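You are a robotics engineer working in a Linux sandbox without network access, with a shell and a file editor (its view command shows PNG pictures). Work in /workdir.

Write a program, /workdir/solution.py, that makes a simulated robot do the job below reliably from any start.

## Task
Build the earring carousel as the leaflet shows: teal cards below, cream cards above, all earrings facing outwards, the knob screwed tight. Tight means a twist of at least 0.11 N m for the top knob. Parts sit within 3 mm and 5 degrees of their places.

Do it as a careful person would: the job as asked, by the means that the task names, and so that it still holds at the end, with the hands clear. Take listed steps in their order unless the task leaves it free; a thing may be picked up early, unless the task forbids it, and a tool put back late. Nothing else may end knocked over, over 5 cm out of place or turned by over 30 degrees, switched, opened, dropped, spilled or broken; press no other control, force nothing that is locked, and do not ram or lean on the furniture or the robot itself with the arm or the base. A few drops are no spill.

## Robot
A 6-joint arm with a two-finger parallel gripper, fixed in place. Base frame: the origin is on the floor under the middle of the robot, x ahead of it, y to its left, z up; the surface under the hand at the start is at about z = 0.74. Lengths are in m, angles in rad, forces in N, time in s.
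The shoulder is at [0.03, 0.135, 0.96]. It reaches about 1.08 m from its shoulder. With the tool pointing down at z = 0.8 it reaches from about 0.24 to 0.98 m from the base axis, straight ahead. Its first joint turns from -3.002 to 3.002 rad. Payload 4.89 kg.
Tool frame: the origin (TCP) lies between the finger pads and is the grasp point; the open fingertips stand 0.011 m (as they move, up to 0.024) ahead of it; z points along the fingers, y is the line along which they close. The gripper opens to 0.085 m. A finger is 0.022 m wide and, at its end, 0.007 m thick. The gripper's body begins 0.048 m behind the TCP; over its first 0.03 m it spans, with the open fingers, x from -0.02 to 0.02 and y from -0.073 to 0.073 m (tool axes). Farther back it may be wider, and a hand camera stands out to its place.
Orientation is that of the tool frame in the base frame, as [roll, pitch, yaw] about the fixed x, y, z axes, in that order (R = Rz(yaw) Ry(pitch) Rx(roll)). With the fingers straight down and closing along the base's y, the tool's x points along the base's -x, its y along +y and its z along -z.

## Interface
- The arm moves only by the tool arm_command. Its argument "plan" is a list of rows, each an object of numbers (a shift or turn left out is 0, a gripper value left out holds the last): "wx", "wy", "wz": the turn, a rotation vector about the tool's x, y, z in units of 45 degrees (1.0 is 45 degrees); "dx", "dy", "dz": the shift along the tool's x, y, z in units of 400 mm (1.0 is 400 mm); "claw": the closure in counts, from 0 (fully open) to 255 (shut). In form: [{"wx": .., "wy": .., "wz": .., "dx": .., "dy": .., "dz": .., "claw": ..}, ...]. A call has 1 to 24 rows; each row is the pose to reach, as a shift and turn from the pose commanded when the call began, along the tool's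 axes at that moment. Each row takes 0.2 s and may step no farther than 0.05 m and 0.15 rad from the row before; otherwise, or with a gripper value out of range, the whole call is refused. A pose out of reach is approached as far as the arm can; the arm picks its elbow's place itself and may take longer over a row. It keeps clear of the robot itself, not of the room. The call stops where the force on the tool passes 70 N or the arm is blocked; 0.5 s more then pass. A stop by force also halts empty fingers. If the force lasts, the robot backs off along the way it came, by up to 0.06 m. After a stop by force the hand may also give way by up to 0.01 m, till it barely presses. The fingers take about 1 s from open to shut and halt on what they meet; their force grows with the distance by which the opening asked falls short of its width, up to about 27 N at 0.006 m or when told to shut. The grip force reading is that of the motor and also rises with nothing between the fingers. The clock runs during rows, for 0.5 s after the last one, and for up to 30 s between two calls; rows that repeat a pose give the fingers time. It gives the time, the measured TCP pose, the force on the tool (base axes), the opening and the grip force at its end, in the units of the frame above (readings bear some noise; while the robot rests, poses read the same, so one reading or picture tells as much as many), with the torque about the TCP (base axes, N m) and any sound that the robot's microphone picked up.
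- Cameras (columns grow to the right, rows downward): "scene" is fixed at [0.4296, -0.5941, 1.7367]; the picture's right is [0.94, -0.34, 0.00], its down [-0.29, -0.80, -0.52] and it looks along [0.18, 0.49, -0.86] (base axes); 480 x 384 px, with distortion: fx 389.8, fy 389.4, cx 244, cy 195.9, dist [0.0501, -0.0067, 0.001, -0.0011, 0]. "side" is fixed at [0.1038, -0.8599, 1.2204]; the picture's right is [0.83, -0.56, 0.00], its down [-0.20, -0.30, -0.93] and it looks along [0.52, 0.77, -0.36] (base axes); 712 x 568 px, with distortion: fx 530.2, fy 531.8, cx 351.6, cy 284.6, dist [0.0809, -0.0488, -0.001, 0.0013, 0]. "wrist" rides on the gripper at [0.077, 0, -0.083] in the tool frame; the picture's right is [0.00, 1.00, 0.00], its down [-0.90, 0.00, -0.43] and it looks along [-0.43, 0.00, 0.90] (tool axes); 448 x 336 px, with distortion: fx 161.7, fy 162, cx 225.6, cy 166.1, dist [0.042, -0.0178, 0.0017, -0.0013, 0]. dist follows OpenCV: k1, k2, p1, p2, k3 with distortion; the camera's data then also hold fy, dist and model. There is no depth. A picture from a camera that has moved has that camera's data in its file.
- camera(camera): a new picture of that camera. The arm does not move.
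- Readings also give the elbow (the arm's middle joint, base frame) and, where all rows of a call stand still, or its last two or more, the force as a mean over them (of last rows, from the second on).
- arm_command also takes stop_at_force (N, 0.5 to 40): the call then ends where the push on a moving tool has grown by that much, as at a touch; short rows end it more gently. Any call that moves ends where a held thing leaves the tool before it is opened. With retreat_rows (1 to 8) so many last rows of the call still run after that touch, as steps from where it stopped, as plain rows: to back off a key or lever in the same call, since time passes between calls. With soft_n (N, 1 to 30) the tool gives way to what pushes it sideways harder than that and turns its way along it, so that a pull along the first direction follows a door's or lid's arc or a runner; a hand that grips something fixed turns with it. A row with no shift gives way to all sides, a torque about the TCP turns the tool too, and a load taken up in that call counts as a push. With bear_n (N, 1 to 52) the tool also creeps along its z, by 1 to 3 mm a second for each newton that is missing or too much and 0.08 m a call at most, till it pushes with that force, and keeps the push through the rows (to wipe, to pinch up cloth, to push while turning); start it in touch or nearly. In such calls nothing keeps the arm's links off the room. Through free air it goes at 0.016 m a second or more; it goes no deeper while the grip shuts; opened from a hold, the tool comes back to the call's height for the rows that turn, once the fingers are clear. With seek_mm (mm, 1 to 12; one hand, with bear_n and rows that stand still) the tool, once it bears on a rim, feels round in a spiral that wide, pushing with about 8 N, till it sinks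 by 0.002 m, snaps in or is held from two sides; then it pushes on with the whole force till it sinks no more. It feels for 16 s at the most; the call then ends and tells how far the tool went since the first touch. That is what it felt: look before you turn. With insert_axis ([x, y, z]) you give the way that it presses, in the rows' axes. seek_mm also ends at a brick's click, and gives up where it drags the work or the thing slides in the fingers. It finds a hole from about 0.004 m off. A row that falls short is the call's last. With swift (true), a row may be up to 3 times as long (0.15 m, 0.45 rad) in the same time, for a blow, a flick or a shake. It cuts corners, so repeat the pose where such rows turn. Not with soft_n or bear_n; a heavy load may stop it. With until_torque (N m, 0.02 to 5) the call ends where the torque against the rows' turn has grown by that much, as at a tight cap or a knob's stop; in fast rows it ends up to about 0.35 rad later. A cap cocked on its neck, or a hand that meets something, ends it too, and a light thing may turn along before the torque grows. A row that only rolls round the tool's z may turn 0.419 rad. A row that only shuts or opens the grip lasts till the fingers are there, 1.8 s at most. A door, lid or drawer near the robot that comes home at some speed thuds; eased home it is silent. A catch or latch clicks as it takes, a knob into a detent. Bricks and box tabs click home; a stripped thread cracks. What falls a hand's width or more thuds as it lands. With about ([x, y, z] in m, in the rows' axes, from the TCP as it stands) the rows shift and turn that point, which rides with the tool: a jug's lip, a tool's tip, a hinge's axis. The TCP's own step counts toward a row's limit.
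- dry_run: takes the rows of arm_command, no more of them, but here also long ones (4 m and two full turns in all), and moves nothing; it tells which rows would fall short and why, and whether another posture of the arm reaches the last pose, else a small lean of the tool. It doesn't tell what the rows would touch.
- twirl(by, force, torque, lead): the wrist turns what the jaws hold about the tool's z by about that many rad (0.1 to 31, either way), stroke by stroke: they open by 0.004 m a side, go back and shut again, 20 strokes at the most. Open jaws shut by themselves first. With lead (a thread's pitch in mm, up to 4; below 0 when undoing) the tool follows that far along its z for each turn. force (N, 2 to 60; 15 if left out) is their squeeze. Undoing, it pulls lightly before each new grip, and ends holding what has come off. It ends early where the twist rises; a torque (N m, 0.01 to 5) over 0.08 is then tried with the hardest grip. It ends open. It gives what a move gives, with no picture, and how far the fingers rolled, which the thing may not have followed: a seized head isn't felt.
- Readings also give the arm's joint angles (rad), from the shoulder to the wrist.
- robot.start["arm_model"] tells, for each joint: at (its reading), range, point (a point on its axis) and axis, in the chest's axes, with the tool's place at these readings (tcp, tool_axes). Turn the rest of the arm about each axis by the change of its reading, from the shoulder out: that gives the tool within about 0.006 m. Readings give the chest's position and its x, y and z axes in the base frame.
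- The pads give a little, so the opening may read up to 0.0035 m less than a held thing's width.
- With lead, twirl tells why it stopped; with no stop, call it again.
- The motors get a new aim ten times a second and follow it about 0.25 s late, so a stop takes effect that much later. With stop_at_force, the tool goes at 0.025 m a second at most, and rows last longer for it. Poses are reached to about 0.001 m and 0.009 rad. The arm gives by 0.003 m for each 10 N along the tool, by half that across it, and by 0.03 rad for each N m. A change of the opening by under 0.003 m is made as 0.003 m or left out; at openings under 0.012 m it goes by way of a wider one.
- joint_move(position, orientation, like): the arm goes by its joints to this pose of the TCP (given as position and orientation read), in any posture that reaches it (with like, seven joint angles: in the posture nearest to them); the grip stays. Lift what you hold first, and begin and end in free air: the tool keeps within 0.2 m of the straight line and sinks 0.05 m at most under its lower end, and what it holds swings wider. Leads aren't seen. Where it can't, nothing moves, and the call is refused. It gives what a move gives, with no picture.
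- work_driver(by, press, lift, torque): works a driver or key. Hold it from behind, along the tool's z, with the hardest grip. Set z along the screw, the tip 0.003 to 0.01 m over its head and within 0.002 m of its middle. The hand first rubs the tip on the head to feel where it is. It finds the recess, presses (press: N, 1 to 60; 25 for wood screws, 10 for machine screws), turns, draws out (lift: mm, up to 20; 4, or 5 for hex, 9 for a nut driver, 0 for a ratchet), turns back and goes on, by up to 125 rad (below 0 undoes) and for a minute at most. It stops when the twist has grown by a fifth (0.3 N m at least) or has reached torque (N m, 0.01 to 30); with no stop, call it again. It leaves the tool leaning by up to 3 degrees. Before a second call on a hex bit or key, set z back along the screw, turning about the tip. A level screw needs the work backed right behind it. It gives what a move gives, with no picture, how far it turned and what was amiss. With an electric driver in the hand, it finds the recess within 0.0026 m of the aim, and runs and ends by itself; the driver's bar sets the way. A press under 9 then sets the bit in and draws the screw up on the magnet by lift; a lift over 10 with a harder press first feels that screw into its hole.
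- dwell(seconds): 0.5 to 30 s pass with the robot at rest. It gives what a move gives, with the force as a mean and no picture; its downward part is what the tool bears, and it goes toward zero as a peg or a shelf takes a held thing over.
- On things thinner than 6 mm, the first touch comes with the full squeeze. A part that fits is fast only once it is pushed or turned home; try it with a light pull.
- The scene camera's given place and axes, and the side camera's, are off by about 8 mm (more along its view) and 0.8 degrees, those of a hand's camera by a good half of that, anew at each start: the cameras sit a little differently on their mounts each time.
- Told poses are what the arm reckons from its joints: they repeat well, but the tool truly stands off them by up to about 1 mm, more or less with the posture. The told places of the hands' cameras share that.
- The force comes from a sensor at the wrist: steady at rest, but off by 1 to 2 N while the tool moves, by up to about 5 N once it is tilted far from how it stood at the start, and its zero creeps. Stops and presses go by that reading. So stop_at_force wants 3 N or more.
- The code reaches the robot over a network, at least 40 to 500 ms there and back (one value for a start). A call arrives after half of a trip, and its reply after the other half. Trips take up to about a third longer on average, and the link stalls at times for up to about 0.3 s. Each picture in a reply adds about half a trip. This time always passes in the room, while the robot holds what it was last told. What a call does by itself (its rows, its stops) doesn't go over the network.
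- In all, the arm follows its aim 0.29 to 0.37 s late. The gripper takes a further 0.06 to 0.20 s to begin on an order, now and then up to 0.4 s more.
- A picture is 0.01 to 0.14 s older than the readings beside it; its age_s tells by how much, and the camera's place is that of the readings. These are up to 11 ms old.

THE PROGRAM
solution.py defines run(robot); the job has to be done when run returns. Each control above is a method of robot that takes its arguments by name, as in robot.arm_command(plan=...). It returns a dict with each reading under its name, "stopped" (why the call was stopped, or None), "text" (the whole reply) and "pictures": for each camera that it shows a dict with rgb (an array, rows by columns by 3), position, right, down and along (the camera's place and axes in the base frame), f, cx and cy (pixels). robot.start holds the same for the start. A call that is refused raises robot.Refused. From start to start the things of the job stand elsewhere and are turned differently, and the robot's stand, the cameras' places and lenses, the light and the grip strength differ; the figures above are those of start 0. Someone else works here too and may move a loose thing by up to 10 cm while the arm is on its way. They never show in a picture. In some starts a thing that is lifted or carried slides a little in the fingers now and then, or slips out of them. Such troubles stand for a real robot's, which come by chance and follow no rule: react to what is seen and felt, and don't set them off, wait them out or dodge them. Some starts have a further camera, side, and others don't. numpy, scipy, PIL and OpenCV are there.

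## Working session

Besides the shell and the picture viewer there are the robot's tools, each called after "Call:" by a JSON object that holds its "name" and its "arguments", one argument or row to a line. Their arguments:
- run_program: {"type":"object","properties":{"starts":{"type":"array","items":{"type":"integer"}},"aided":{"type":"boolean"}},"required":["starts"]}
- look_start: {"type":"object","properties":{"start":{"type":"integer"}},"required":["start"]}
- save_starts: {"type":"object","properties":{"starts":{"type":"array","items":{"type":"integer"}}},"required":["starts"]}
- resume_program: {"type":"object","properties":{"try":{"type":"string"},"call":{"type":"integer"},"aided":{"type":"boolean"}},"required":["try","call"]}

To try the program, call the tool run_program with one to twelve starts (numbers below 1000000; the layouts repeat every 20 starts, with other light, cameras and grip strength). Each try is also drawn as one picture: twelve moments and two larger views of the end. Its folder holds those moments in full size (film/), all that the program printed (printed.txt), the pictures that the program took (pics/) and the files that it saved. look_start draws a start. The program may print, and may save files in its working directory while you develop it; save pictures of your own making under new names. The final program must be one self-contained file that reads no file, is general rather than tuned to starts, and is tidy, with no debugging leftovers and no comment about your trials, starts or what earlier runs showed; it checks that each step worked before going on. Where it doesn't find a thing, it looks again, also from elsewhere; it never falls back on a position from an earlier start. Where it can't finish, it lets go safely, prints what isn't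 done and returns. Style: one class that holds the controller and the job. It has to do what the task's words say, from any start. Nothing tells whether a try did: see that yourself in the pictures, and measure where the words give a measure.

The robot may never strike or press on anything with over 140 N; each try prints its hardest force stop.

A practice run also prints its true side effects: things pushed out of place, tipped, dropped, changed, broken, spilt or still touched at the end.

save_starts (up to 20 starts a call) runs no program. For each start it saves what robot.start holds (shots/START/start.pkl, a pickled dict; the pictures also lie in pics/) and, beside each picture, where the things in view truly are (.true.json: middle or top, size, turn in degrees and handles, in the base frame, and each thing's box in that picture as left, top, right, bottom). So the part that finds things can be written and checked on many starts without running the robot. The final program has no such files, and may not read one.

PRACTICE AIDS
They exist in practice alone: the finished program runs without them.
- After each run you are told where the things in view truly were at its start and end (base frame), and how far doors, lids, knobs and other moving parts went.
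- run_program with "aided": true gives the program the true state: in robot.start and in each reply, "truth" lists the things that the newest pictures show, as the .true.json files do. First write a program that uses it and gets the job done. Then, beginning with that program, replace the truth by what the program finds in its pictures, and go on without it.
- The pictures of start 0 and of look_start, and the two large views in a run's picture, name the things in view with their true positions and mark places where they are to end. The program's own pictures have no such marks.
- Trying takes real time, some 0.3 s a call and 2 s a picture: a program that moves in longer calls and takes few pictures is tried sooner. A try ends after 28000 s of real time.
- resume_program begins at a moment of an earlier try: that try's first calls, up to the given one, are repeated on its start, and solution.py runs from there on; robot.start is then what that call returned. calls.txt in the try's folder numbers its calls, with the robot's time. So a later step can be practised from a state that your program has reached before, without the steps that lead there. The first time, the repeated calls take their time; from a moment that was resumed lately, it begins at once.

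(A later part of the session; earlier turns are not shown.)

View /workdir/v/a.png

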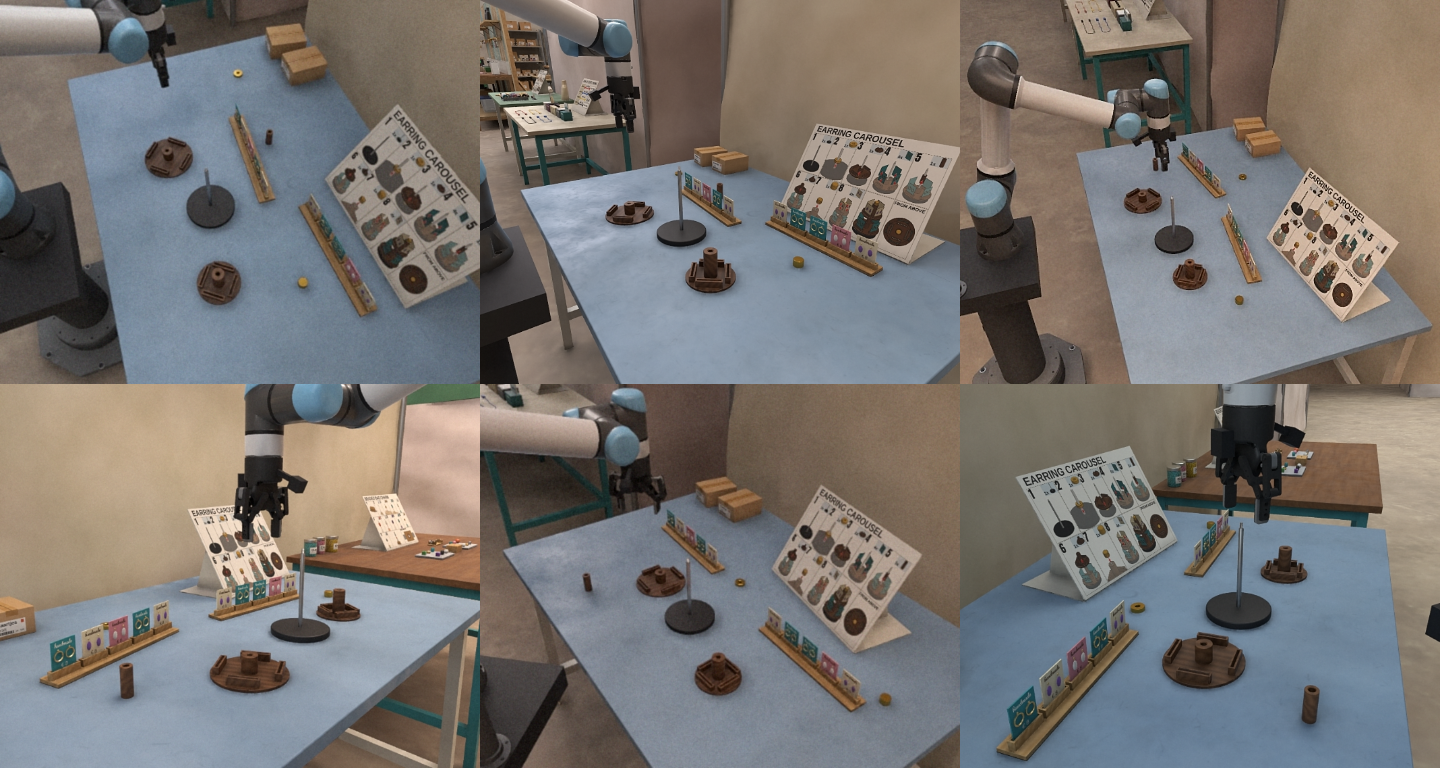

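```bash
cd /workdir && cat src/a_geom.py src/b_vision.py
```

```text
"""Builds the earring carousel: ring, large tier, teal cards, spacer, small tier, knob, cream cards.

Every part is a set of convex prisms. The same models serve to measure the parts in the hand camera's
pictures, to plan grips and paths that touch nothing, and to check each step. Poses are 4 x 4 matrices.
A part's origin is the middle of its underside, and a card's earrings face along its x axis.
"""
from functools import lru_cache
from itertools import product
from types import SimpleNamespace

import cv2
import numpy as np
from scipy import ndimage
from scipy.spatial import ConvexHull, cKDTree
from scipy.spatial.transform import Rotation

MM = 0.001
DEG = np.pi / 180
QUARTER = np.pi / 2
DOWN = np.diag([-1.0, 1.0, -1.0, 1.0])


# ------------------------------------------------------------------------------------------------ poses

def shift(x=0.0, y=0.0, z=0.0):
    pose = np.eye(4)
    pose[:3, 3] = x, y, z
    return pose


def turn(x=0.0, y=0.0, z=0.0):
    """The pose that turns by this rotation vector."""
    pose = np.eye(4)
    pose[:3, :3] = cv2.Rodrigues(np.array([x, y, z], float))[0]
    return pose


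def nudge(step):
    """The pose for a six-vector of shift and rotation vector."""
    return shift(*step[:3]) @ turn(*step[3:])


def inverse(pose):
    return np.linalg.inv(pose)


def step_between(a, b):
    """The six-vector that leads from pose a to pose b, along a's axes."""
    delta = inverse(a) @ b
    return np.r_[delta[:3, 3], Rotation.from_matrix(delta[:3, :3]).as_rotvec()]


def apply(pose, points):
    return np.asarray(points) @ pose[:3, :3].T + pose[:3, 3]


def unit(vectors):
    return vectors / (np.linalg.norm(vectors, axis=-1, keepdims=True) + 1e-12)


def wrap(angle, period=2 * np.pi):
    return (angle + period / 2) % period - period / 2


def heading(pose):
    return np.arctan2(pose[1, 0], pose[0, 0])


def apart(a, b, axes=2):
    """The level distance between two poses, or with three axes the whole distance."""
    return np.linalg.norm(a[:axes, 3] - b[:axes, 3])


def centred(pose):
    """A part's pose in the tool frame once the pads have brought its axis midway between them."""
    upright = turn(*np.cross(pose[:3, 2], unit(pose[:3, 2] * [1, 0, 1])))
    return shift(*pose[:3, 3] * [1, 0, 1]) @ upright @ shift(*-pose[:3, 3]) @ pose


def hand_at(point, yaw, tilt=0.0):
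    """The tool at a point, fingers down. Yaw 0 has the camera towards -x; a positive tilt lowers the camera."""
    return shift(*point) @ turn(z=yaw) @ turn(y=-tilt) @ DOWN


# ------------------------------------------------------------------------------------------------ shapes, sizes in mm

def prism(outline, bottom, top):
    """Corners of an upright prism: first those of the bottom face, then those of the top face."""
    outline = np.asarray(outline, float)
    return np.vstack([np.c_[outline, np.full(len(outline), z)] for z in (bottom, top)]) * MM


def cylinder(radius, bottom, top):
    angles = np.linspace(0, 2 * np.pi, 64 if radius > 50 else 24, endpoint=False)
    return prism(radius * np.c_[np.cos(angles), np.sin(angles)], bottom, top)


def block(x0, x1, y0, y1, bottom, top):
    return prism([(x0, y0), (x1, y0), (x1, y1), (x0, y1)], bottom, top)


def skin(corners, gap):
    """Points on a prism's surface, about gap apart."""
    def between(a, b):
        count = int(np.linalg.norm(b - a, axis=1).max() / gap) + 2
        return (a + np.linspace(0, 1, count)[:, None, None] * (b - a)).reshape(-1, 3)

    low, high = (between(face, np.roll(face, 1, axis=0)) for face in np.split(corners, 2))
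    points = np.vstack([corners, low, high, between(low, high),
                        between(low, low.mean(axis=0)), between(high, high.mean(axis=0))])
    return points[np.unique(np.round(points / gap), axis=0, return_index=True)[1]]


def solid(corners, material=None, gap=4 * MM):
    """A convex prism. Its outline is looked for in pictures only if it has a material."""
    centre = corners.mean(axis=0)
    return SimpleNamespace(corners=corners, material=material, skin=skin(corners, gap), centre=centre,
                           radius=np.linalg.norm(corners - centre, axis=1).max(),
                           planes=np.unique(ConvexHull(corners).equations.round(6), axis=0))


def shape(solids, rims=(), **sizes):
    """A rigid model: its solids, and as (corners, kind) the rims of holes, slots and bright patches on their tops."""
    points = np.vstack([part.skin for part in solids])
    centre = (points.min(axis=0) + points.max(axis=0)) / 2
    return SimpleNamespace(solids=solids, rims=list(rims), skin=points, centre=centre,
                           extent=np.linalg.norm(points - centre, axis=1).max(), **sizes)


def tier_shape(radius, orbit, height):
    quarters = [turn(z=k * QUARTER) for k in range(4)]
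    pockets = [solid(apply(q, block(orbit - 6, orbit + 6, -30, 30, 6, 21)), "walnut") for q in quarters]
    holes = [apply(q, block(orbit - 2.8, orbit + 2.8, -27.1, 27.1, 21, 21)) for q in quarters]
    holes.append(cylinder(5.5, height, height))
    return shape([solid(cylinder(radius, 0, 6), "walnut"), solid(cylinder(16, 6, height), "walnut")] + pockets,
                 [(hole, "hollow") for hole in holes], radius=radius * MM, height=height * MM, width=32.8 * MM,
                 hold=(height - 25) * MM, seats=[q @ shift(orbit * MM, 0, 6 * MM) for q in quarters])


def rack_shape():
    places = [68 * k for k in range(-2, 3)]
    return shape([solid(block(-25, 25, -170, 170, 0, 7.5), "oak")]
                 + [solid(block(-6, 6, y - 30, y + 30, 8, 23)) for y in places],
                 radius=25 * MM, height=23 * MM, seats=[shift(0, y * MM, 8 * MM) for y in places])


def card_shape(colour):
    return shape([solid(block(-1, 1, -26, 26, 0, 68), colour)], radius=26 * MM, height=68 * MM, width=2 * MM,
                 hold=54 * MM)


def round_shape(radius, height, material, hold, bore=None):
    """A cylinder. Its ends are bevelled, so its outline is that of a slightly shorter one."""
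    rims = [(cylinder(bore, height, height), "hollow")] if bore else []
    if material == "brass":
        rims.append((cylinder(radius - 0.4, height - 0.2, height - 0.2), "brass top"))
    return shape([solid(cylinder(radius, 0.8, height - 0.8), material)], rims,
                 radius=radius * MM, height=height * MM, width=(2 * radius + 0.8) * MM, hold=hold * MM)


SHAPES = {
    "foot": shape([solid(cylinder(69.2, 0, 15.5), "black"), solid(cylinder(5, 16, 191)), solid(cylinder(3, 191, 203))],
                  radius=70 * MM, height=203 * MM),
    "ring": round_shape(16, 10, "brass", hold=2, bore=5.5),
    "large tier": tier_shape(75, 58, 40),
    "spacer": round_shape(10.8, 55, "walnut", hold=30, bore=5.5),
    "small tier": tier_shape(58, 40, 70),
    "knob": round_shape(12.4, 18, "brass", hold=4),
    "rack": rack_shape(),
    "teal card": card_shape("teal"),
    "cream card": card_shape("cream"),
    "other card": card_shape(None),
}
SEAT_HEIGHT = {"ring": 16 * MM, "large tier": 26 * MM, "spacer": 66 * MM, "small tier": 121 * MM, "knob": 192 * MM}
STUD_LENGTH = 12 * MM
SLOT_DEPTH = 15 * MM
FULL_OPENING = 85 * MM


def make(name, pose, base=None):
    """A thing in the world. Its base is the thing that it stands on or in, or None on the table."""
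    return SimpleNamespace(name=name, model=SHAPES[name], pose=pose, base=base, lost=False)


def overlap(a, b):
    """Whether the middle of either of two upright things lies over the other's base, or nearly."""
    def outside(inner, outer):
        planes = outer.model.solids[0].planes
        return (planes[np.abs(planes[:, 2]) < 0.5] @ inverse(outer.pose) @ inner.pose[:, 3]).max()

    return min(outside(a, b), outside(b, a)) < 10 * MM


def fingertip(opening):
    """How far the fingertips stand ahead of the TCP: they swing forward as they close."""
    return np.sqrt((57.5 * MM) ** 2 - (opening / 2 - 5.5 * MM) ** 2) - 33 * MM


@lru_cache(maxsize=None)
def hand_shape(opening):
    """The gripper in the tool frame, at an opening given in mm."""
    def across(outline, half_width):
        return prism(outline, -half_width, half_width)[:, [2, 0, 1]]

    def along(outline, half_width):
        return prism(outline, -half_width, half_width)[:, [0, 2, 1]]

    half, tip = opening / 2, fingertip(opening * MM) / MM
    knuckle = np.array([62 + 7 * (opening / 85) ** 0.5 + 1, -62 - 28 * opening / 85])
    pads, backs, links = [], [], []
    for side in (np.array([1, 1]), np.array([-1, 1])):
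        pad = [(half, tip), (half + 7, tip), (half + 7, tip - 37.5), (half, tip - 37.5)]
        back = [(half + 7, tip - 6), (half + 14, tip - 7), (half + 14, tip - 40), (half + 7, tip - 40)]
        link = [(half + 1, tip - 38), (half + 30, tip - 42), knuckle + (5 * opening / 85, 4),
                knuckle - (6, 6), (30, -92), (7, -80)]
        pads.append(solid(across(np.array(pad) * side, 11), "black"))
        backs.append(solid(across(np.array(back) * side, 8)))
        links.append(solid(across(np.array(link) * side, 18), gap=8 * MM))
    palm = solid(across([(-20, -48), (20, -48), (43, -83), (38, -105), (-38, -105), (-43, -83)], 18), gap=8 * MM)
    rear = [solid(corners, gap=8 * MM) for corners in (
        cylinder(39, -190, -104),
        block(-56, -30, -17, 17, -123, -85),
        along([(77, -118), (100, -107), (90, -84), (63, -97)], 14),
        along([(36, -130), (72, -114), (68, -104), (36, -119)], 6))]
    return shape(pads + backs + links + [palm], fingers=np.vstack([s.skin for s in pads + backs]),
                 body=np.vstack([s.skin for s in links + [palm] + rear]))


# ------------------------------------------------------------------------------------------------ pictures

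TABLE_COLOUR = np.array([128.0, 144.0, 162.0])
CREAM = unit(np.array([1.0, 0.94, 0.8]))
# For each material a measure of colour that rises where the material ends, and the least rise per pixel at an edge.
CONTRAST = {
    "walnut": (lambda c: c @ [-0.5, 0.0, 1.0], 8),
    "oak": (lambda c: c @ [-0.7, 0.0, 1.0], 8),
    "brass": (lambda c: c @ [-0.3, 0.0, 1.0], 6),
    "brass top": (lambda c: c @ [-1.0, 0.0, 0.5], 6),
    "black": (lambda c: c @ [0.2, 0.4, 0.4], 8),
    "hollow": (lambda c: c @ [0.8, 0.4, 0.0], 5),
    "teal": (lambda c: c @ [1.0, -0.5, -0.4], 5),
    "cream": (lambda c: np.linalg.norm(c - (c @ CREAM)[..., None] * CREAM, axis=-1), 4),
}
# Each material's log(red / green), log(green / blue) and log brightness, and how much these vary.
TONES = {
    "black": ((0.04, 0.01, 4.15), (0.05, 0.05, 0.35)),
    "walnut": ((0.27, 0.18, 4.1), (0.07, 0.12, 0.35)),
    "oak": ((0.19, 0.27, 4.65), (0.06, 0.1, 0.3)),
    "brass": ((0.15, 0.55, 4.7), (0.14, 0.25, 0.5)),
    "teal": ((-0.42, 0.06, 4.4), (0.2, 0.1, 0.4)),
    "cream": ((0.09, 0.1, 4.8), (0.06, 0.08, 0.4)),
}


def resemblance(colours, material):
    """How much each of these colours looks like a material, from 0 to 1."""
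    red, green, blue = np.moveaxis(np.log(np.maximum(colours, 0) + 10), -1, 0)
    mean, spread = TONES[material]
    tones = np.stack([red - green, green - blue, (red + green + blue) / 3], axis=-1)
    return 1 / (1 + (np.sum(((tones - mean) / spread) ** 2, axis=-1) / 7) ** 2)


def likeness(colours, material):
    """How much a patch of colours looks like a material, from 0 to 1."""
    return resemblance(np.median(colours, axis=0), material) if len(colours) else 0.0


def pinhole(picture):
    """The picture without its lens distortion."""
    lens = np.array([[picture["f"], 0, picture["cx"]], [0, picture.get("fy", picture["f"]), picture["cy"]], [0, 0, 1]])
    rgb = np.asarray(picture["rgb"], np.float32)
    maps = cv2.initUndistortRectifyMap(lens, np.array(picture.get("dist", np.zeros(5)), float), None, lens,
                                       rgb.shape[1::-1], cv2.CV_32FC1)
    valid = (maps[0] >= 0) & (maps[0] <= rgb.shape[1] - 1) & (maps[1] >= 0) & (maps[1] <= rgb.shape[0] - 1)
    return SimpleNamespace(rgb=cv2.remap(rgb, *maps, cv2.INTER_LANCZOS4, borderMode=cv2.BORDER_REPLICATE),
                           focal=lens.diagonal()[:2], centre=lens[:2, 2], valid=valid)


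def project(view, points):
    """Pixels of points that are given in the camera's frame."""
    return points[..., :2] / np.maximum(points[..., 2:], 5 * MM) * view.focal + view.centre


def pick_pixels(mask, pixels):
    """The mask's values at these pixels; false outside the picture."""
    cells = np.round(pixels).astype(int)
    within = (cells >= 0).all(axis=-1) & (cells < mask.shape[::-1]).all(axis=-1)
    cells[~within] = 0
    return within & mask[cells[..., 1], cells[..., 0]]


def colours_at(view, pixels):
    """Colours at a two-dimensional array of pixels."""
    pixels = pixels.astype(np.float32)
    return cv2.remap(view.rgb, pixels[..., 0], pixels[..., 1], cv2.INTER_CUBIC, borderMode=cv2.BORDER_REPLICATE)


def cover(view, model, pose):
    """The pixels that a model covers, its pose given in the camera's frame."""
    mask = np.zeros(view.valid.shape, np.uint8)
    for part in model.solids:
        points = apply(pose, part.corners)
        if points[:, 2].max() > 20 * MM:
            cv2.fillConvexPoly(mask, cv2.convexHull(np.round(project(view, points)).astype(np.int32)), 1)
    return mask > 0


def hidden(part, eye, points, margin, behind=False):
    """Which lines of sight pass through a solid before their point, or with behind anywhere. All in its frame."""
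    rays = points - eye
    hit = np.linalg.norm(np.cross(unit(rays), part.centre - eye), axis=1) < part.radius + margin
    if hit.any():
        slope = rays[hit] @ part.planes[:, :3].T
        slope[np.abs(slope) < 1e-9] = 1e-9
        reach = (margin - part.planes[:, :3] @ eye - part.planes[:, 3]) / slope
        enter, leave = np.where(slope < 0, reach, 0).max(axis=1), np.where(slope > 0, reach, np.inf).min(axis=1)
        hit[hit] = (enter < leave) & (behind | (enter < 1))
    return hit


def cut_near(corners, pose):
    """The corners of what is left of a prism in front of the camera."""
    depth = apply(pose, corners)[:, 2] - 20 * MM
    low, high = np.split(np.arange(len(corners)), 2)
    start, end = np.r_[low, high, low], np.r_[np.roll(low, 1), np.roll(high, 1), high]
    start, end = (ends[depth[start] * depth[end] < 0] for ends in (start, end))
    share = depth[start] / (depth[start] - depth[end])
    return np.vstack([corners[depth >= 0], corners[start] + share[:, None] * (corners[end] - corners[start])])


def outline(view, corners, pose):
    """Points along the outline of a convex body as the camera sees it, and their outward normals in the picture."""
    pixels = project(view, apply(pose, corners))
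    start = cv2.convexHull(pixels.astype(np.float32), returnPoints=False)[:, 0]
    end = np.roll(start, -1)
    sides = pixels[end] - pixels[start]
    lengths = np.linalg.norm(sides, axis=1)
    counts = np.where(lengths > 1.0, np.clip(np.round(lengths / 2.5), 1, 40), 0).astype(int)
    side = np.repeat(np.arange(len(start)), counts)
    share = (np.arange(len(side)) - np.repeat(np.cumsum(counts) - counts, counts) + 0.5) / counts[side]
    points = corners[start[side]] + share[:, None] * (corners[end[side]] - corners[start[side]])
    return points, unit(sides[side] @ np.array([[0.0, -1.0], [1.0, 0.0]]))


def unhidden(points, eye, pose, others, margin, material=None):
    """Which points of a model no other model hides, nor backs with the same material. Points and eye in its frame."""
    keep = np.ones(len(points), bool)
    for other, place in others:
        into = inverse(place) @ pose
        there, seen_from = apply(into, points), apply(into, eye)
        lifted = there + 1.5 * margin * unit(seen_from - there)
        for part in other.solids:
            keep &= ~hidden(part, seen_from, lifted, margin, behind=material is not None and part.material == material)
    return keep


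def visible_edges(view, model, pose, others, hollows=True):
    """The edges of a model that should show in a view, as (points, normals, material).

    others lists (model, pose) of what may hide them. Poses are in the camera's frame.
    """
    eye = inverse(pose)[:3, 3]
    pieces = [(part.corners, part.material, part) for part in model.solids if part.material]
    pieces += [(rim, kind, None) for rim, kind in model.rims
               if unit(eye - rim[0])[2] > 0.25 and (hollows or kind != "hollow")]
    edges = []
    for corners, material, owner in pieces:
        corners = cut_near(corners, pose)
        if len(corners) < 4:
            continue
        points, normals = outline(view, corners, pose)
        pixels = project(view, apply(pose, points))
        keep = pick_pixels(view.valid, pixels + 5 * normals) & pick_pixels(view.valid, pixels - 5 * normals)
        if material == "brass" and any(piece[1] == "brass top" for piece in pieces):
            keep &= points[:, 2] < corners[-1, 2] - MM
        if not keep.any():
            continue
        margin = 1.3 * np.linalg.norm(points.mean(axis=0) - eye) / view.focal[0]
        for part in model.solids:
            if part is not owner and (owner is not None or part.corners[:, 2].max() > corners[0, 2] + MM):
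                keep &= ~hidden(part, eye, points, margin, behind=owner is not None)
        keep[keep] = unhidden(points[keep], eye, pose, others, margin, material)
        if keep.any():
            edges.append((points[keep], normals[keep], material))
    return edges


def visible_surface(view, model, pose, others):
    """The pixels of points on a model's first solid that show in a view, away from the solid's outline."""
    base = model.solids[0]
    points = base.centre + 0.8 * (base.skin[::1 + len(base.skin) // 200] - base.centre)
    points = points[(apply(pose, points)[:, 2] > 15 * MM) & pick_pixels(view.valid, project(view, apply(pose, points)))]
    points = points[unhidden(points, inverse(pose)[:3, 3], pose, others, 2 * MM)]
    return project(view, apply(pose, points))


def find_edges(view, pixels, normals, material, reach):
    """How far along its normal each edge point truly lies, in pixels, and whether an edge was found there."""
    measure, least = CONTRAST[material]
    offsets = np.arange(-reach - 1.0, reach + 1.01, 0.25)
    line = pixels[:, None] + offsets[None, :, None] * normals[:, None]
    aside = 0.6 * normals[:, None, ::-1] * [1, -1]
    profile = measure((colours_at(view, line + aside) + colours_at(view, line - aside)) / 2)
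    rise = 4 * ndimage.gaussian_filter1d(profile, 2.0, axis=1, order=1)[:, 3:-3]
    peak = np.clip(rise.argmax(axis=1), 1, rise.shape[1] - 2)
    before, top, after = (rise[np.arange(len(peak)), peak + k] for k in (-1, 0, 1))
    fraction = np.clip(0.5 * (before - after) / np.minimum(before - 2 * top + after, -1e-6), -1, 1)
    return offsets[peak + 3] + 0.25 * fraction, (top >= np.maximum(before, after)) & (top > least)


def align(sights, spread, reaches):
    """Fits parameters so that models' edges meet those in the pictures.

    A sight is (view, model, place, others): place(parameters) is the model's pose in the camera's frame.
    spread is how far each parameter may plausibly be from zero. Glare and blur make all edges of a material seem
    to lie a little farther in or out, so that is fitted along. Returns the parameters, the number of edge points
    that were confirmed and the number that should have been.
    """
    count = len(spread)
    values, firmness = np.zeros(count), np.r_[spread, np.full(len(CONTRAST), 0.5)] ** -2
    for reach in reaches:
        rows, misses, expected = [np.zeros((0, len(firmness)))], [np.zeros(0)], 0
        for view, model, place, others in sights:
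            pose = place(values)
            varied = [place(values + 1e-5 * change) for change in np.eye(count)]
            for points, normals, material in visible_edges(view, model, pose, others, hollows=reach <= 3):
                pixels = project(view, apply(pose, points))
                miss, found = find_edges(view, pixels, normals, material, reach)
                slopes = [((project(view, apply(p, points)) - pixels) * normals).sum(axis=1) / 1e-5 for p in varied]
                rows.append(np.transpose(slopes + [np.full(len(miss), m == material) for m in CONTRAST])[found])
                misses.append(miss[found])
                expected += len(miss)
        rows, misses = np.vstack(rows), np.concatenate(misses)
        change = np.zeros(len(firmness))
        for scale in np.geomspace(reach, max(0.35, reach / 6), 5):
            weights = 1 / (1 + ((misses - rows @ change) / scale) ** 2) / 0.5 ** 2
            change = np.linalg.solve(rows.T * weights @ rows + np.diag(firmness),
                                     rows.T * weights @ misses - np.r_[values, np.zeros(len(CONTRAST))] * firmness)
        values = values + change[:count]
    return values, np.sum(np.abs(misses) < 0.9), expected


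def bare_table(rgb, usable):
    """The pixels that show the bare table, and its colour: it is the bluest of the large even regions."""
    smooth = cv2.GaussianBlur(np.log(np.maximum(rgb, 0) + 12), (0, 0), 1.3)
    slope = np.sqrt(sum(cv2.Sobel(smooth, cv2.CV_32F, *d, scale=1 / 8) ** 2 for d in ((1, 0), (0, 1))).sum(axis=2))
    regions, count = ndimage.label(ndimage.binary_opening((slope < 0.035) & usable, iterations=2))
    sizes = np.bincount(regions.ravel(), minlength=count + 1)
    tones = {k: np.median(smooth[regions == k], axis=0) for k in range(1, count + 1) if sizes[k] > 60}
    large = [k for k in tones if sizes[k] > 4000]
    if not large:
        return np.zeros_like(usable), None
    main = max(large, key=lambda k: tones[k] @ [-1, 0, 1] + 0.05 * np.log(sizes[k]))

    def alike(change):
        bright = change.mean(axis=-1)
        return ((change @ [1, 0, -1] < 0.11) & (np.abs(change @ [1, -2, 1]) < 0.16) & (change @ [1, 0, -1] > -0.3)
                & (bright > -0.42) & (bright < 0.3))

    core = np.isin(regions, [k for k in tones if alike(tones[k] - tones[main])])
    weight = cv2.GaussianBlur(core.astype(np.float32), (0, 0), 5)[..., None]
    nearby = (cv2.GaussianBlur(smooth * core[..., None], (0, 0), 5) + 1e-3 * tones[main]) / (weight + 1e-3)
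    sharp = cv2.GaussianBlur(np.log(np.maximum(rgb, 0) + 12), (0, 0), 0.8)
    table = ndimage.binary_opening(usable & alike(sharp - nearby))
    return ndimage.binary_propagation(core & table, mask=table), np.exp(tones[main]) - 12


# ------------------------------------------------------------------------------------------------ maps of the table

CELL = 4 * MM
MAP_CORNER = np.array([-0.3, -1.3])
MAP_SIZE = (425, 650)
MAP_POINTS = MAP_CORNER + CELL * np.stack(np.indices(MAP_SIZE), axis=-1)


def cells_of(points):
    """The map's cells under these points, as an index."""
    cells = np.clip(np.round((points[..., :2] - MAP_CORNER) / CELL), 0, np.subtract(MAP_SIZE, 1)).astype(int)
    return cells[..., 0], cells[..., 1]


def onto_map(view, camera, mask, height):
    """A mask of a picture, cast onto the level plane at a height."""
    lens = np.array([[view.focal[0], 0, view.centre[0]], [0, view.focal[1], view.centre[1]], [0, 0, 1]])
    plane = np.array([[0, CELL, MAP_CORNER[0]], [CELL, 0, MAP_CORNER[1]], [0, 0, height], [0, 0, 1]])
    return cv2.warpPerspective(mask.astype(np.float32), lens @ inverse(camera)[:3] @ plane, MAP_SIZE[::-1],
                               flags=cv2.INTER_LINEAR | cv2.WARP_INVERSE_MAP) > 0.5


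def footprint_peaks(taken, model, yaws, count):
    """The places and yaws at which a model's underside best matches the taken cells, with free cells around."""
    base = model.solids[0].corners
    half = int(np.linalg.norm(base, axis=1).max() / CELL) + 6
    scores = []
    for yaw in yaws:
        inner = np.zeros((2 * half + 1,) * 2, np.uint8)
        rim = (apply(turn(z=yaw), base)[:, 1::-1] / CELL + half) * 16
        cv2.fillConvexPoly(inner, cv2.convexHull(rim.astype(np.int32)), 1, shift=4)
        gap = ndimage.distance_transform_edt(1 - inner)
        core, around = ndimage.binary_erosion(inner), (gap > 1.5) & (gap < 4.5)
        scores.append(cv2.filter2D(taken.astype(np.float32), -1, core / core.sum() - around / around.sum()))
    best = np.max(scores, axis=0)
    peaks = []
    while len(peaks) < count and best.max() > 0.3:
        cell = np.unravel_index(best.argmax(), MAP_SIZE)
        peaks.append((MAP_POINTS[cell], yaws[np.argmax([score[cell] for score in scores])]))
        best[np.linalg.norm(MAP_POINTS - MAP_POINTS[cell], axis=-1) < max(half * CELL * 0.6, 30 * MM)] = 0
    return peaks
```

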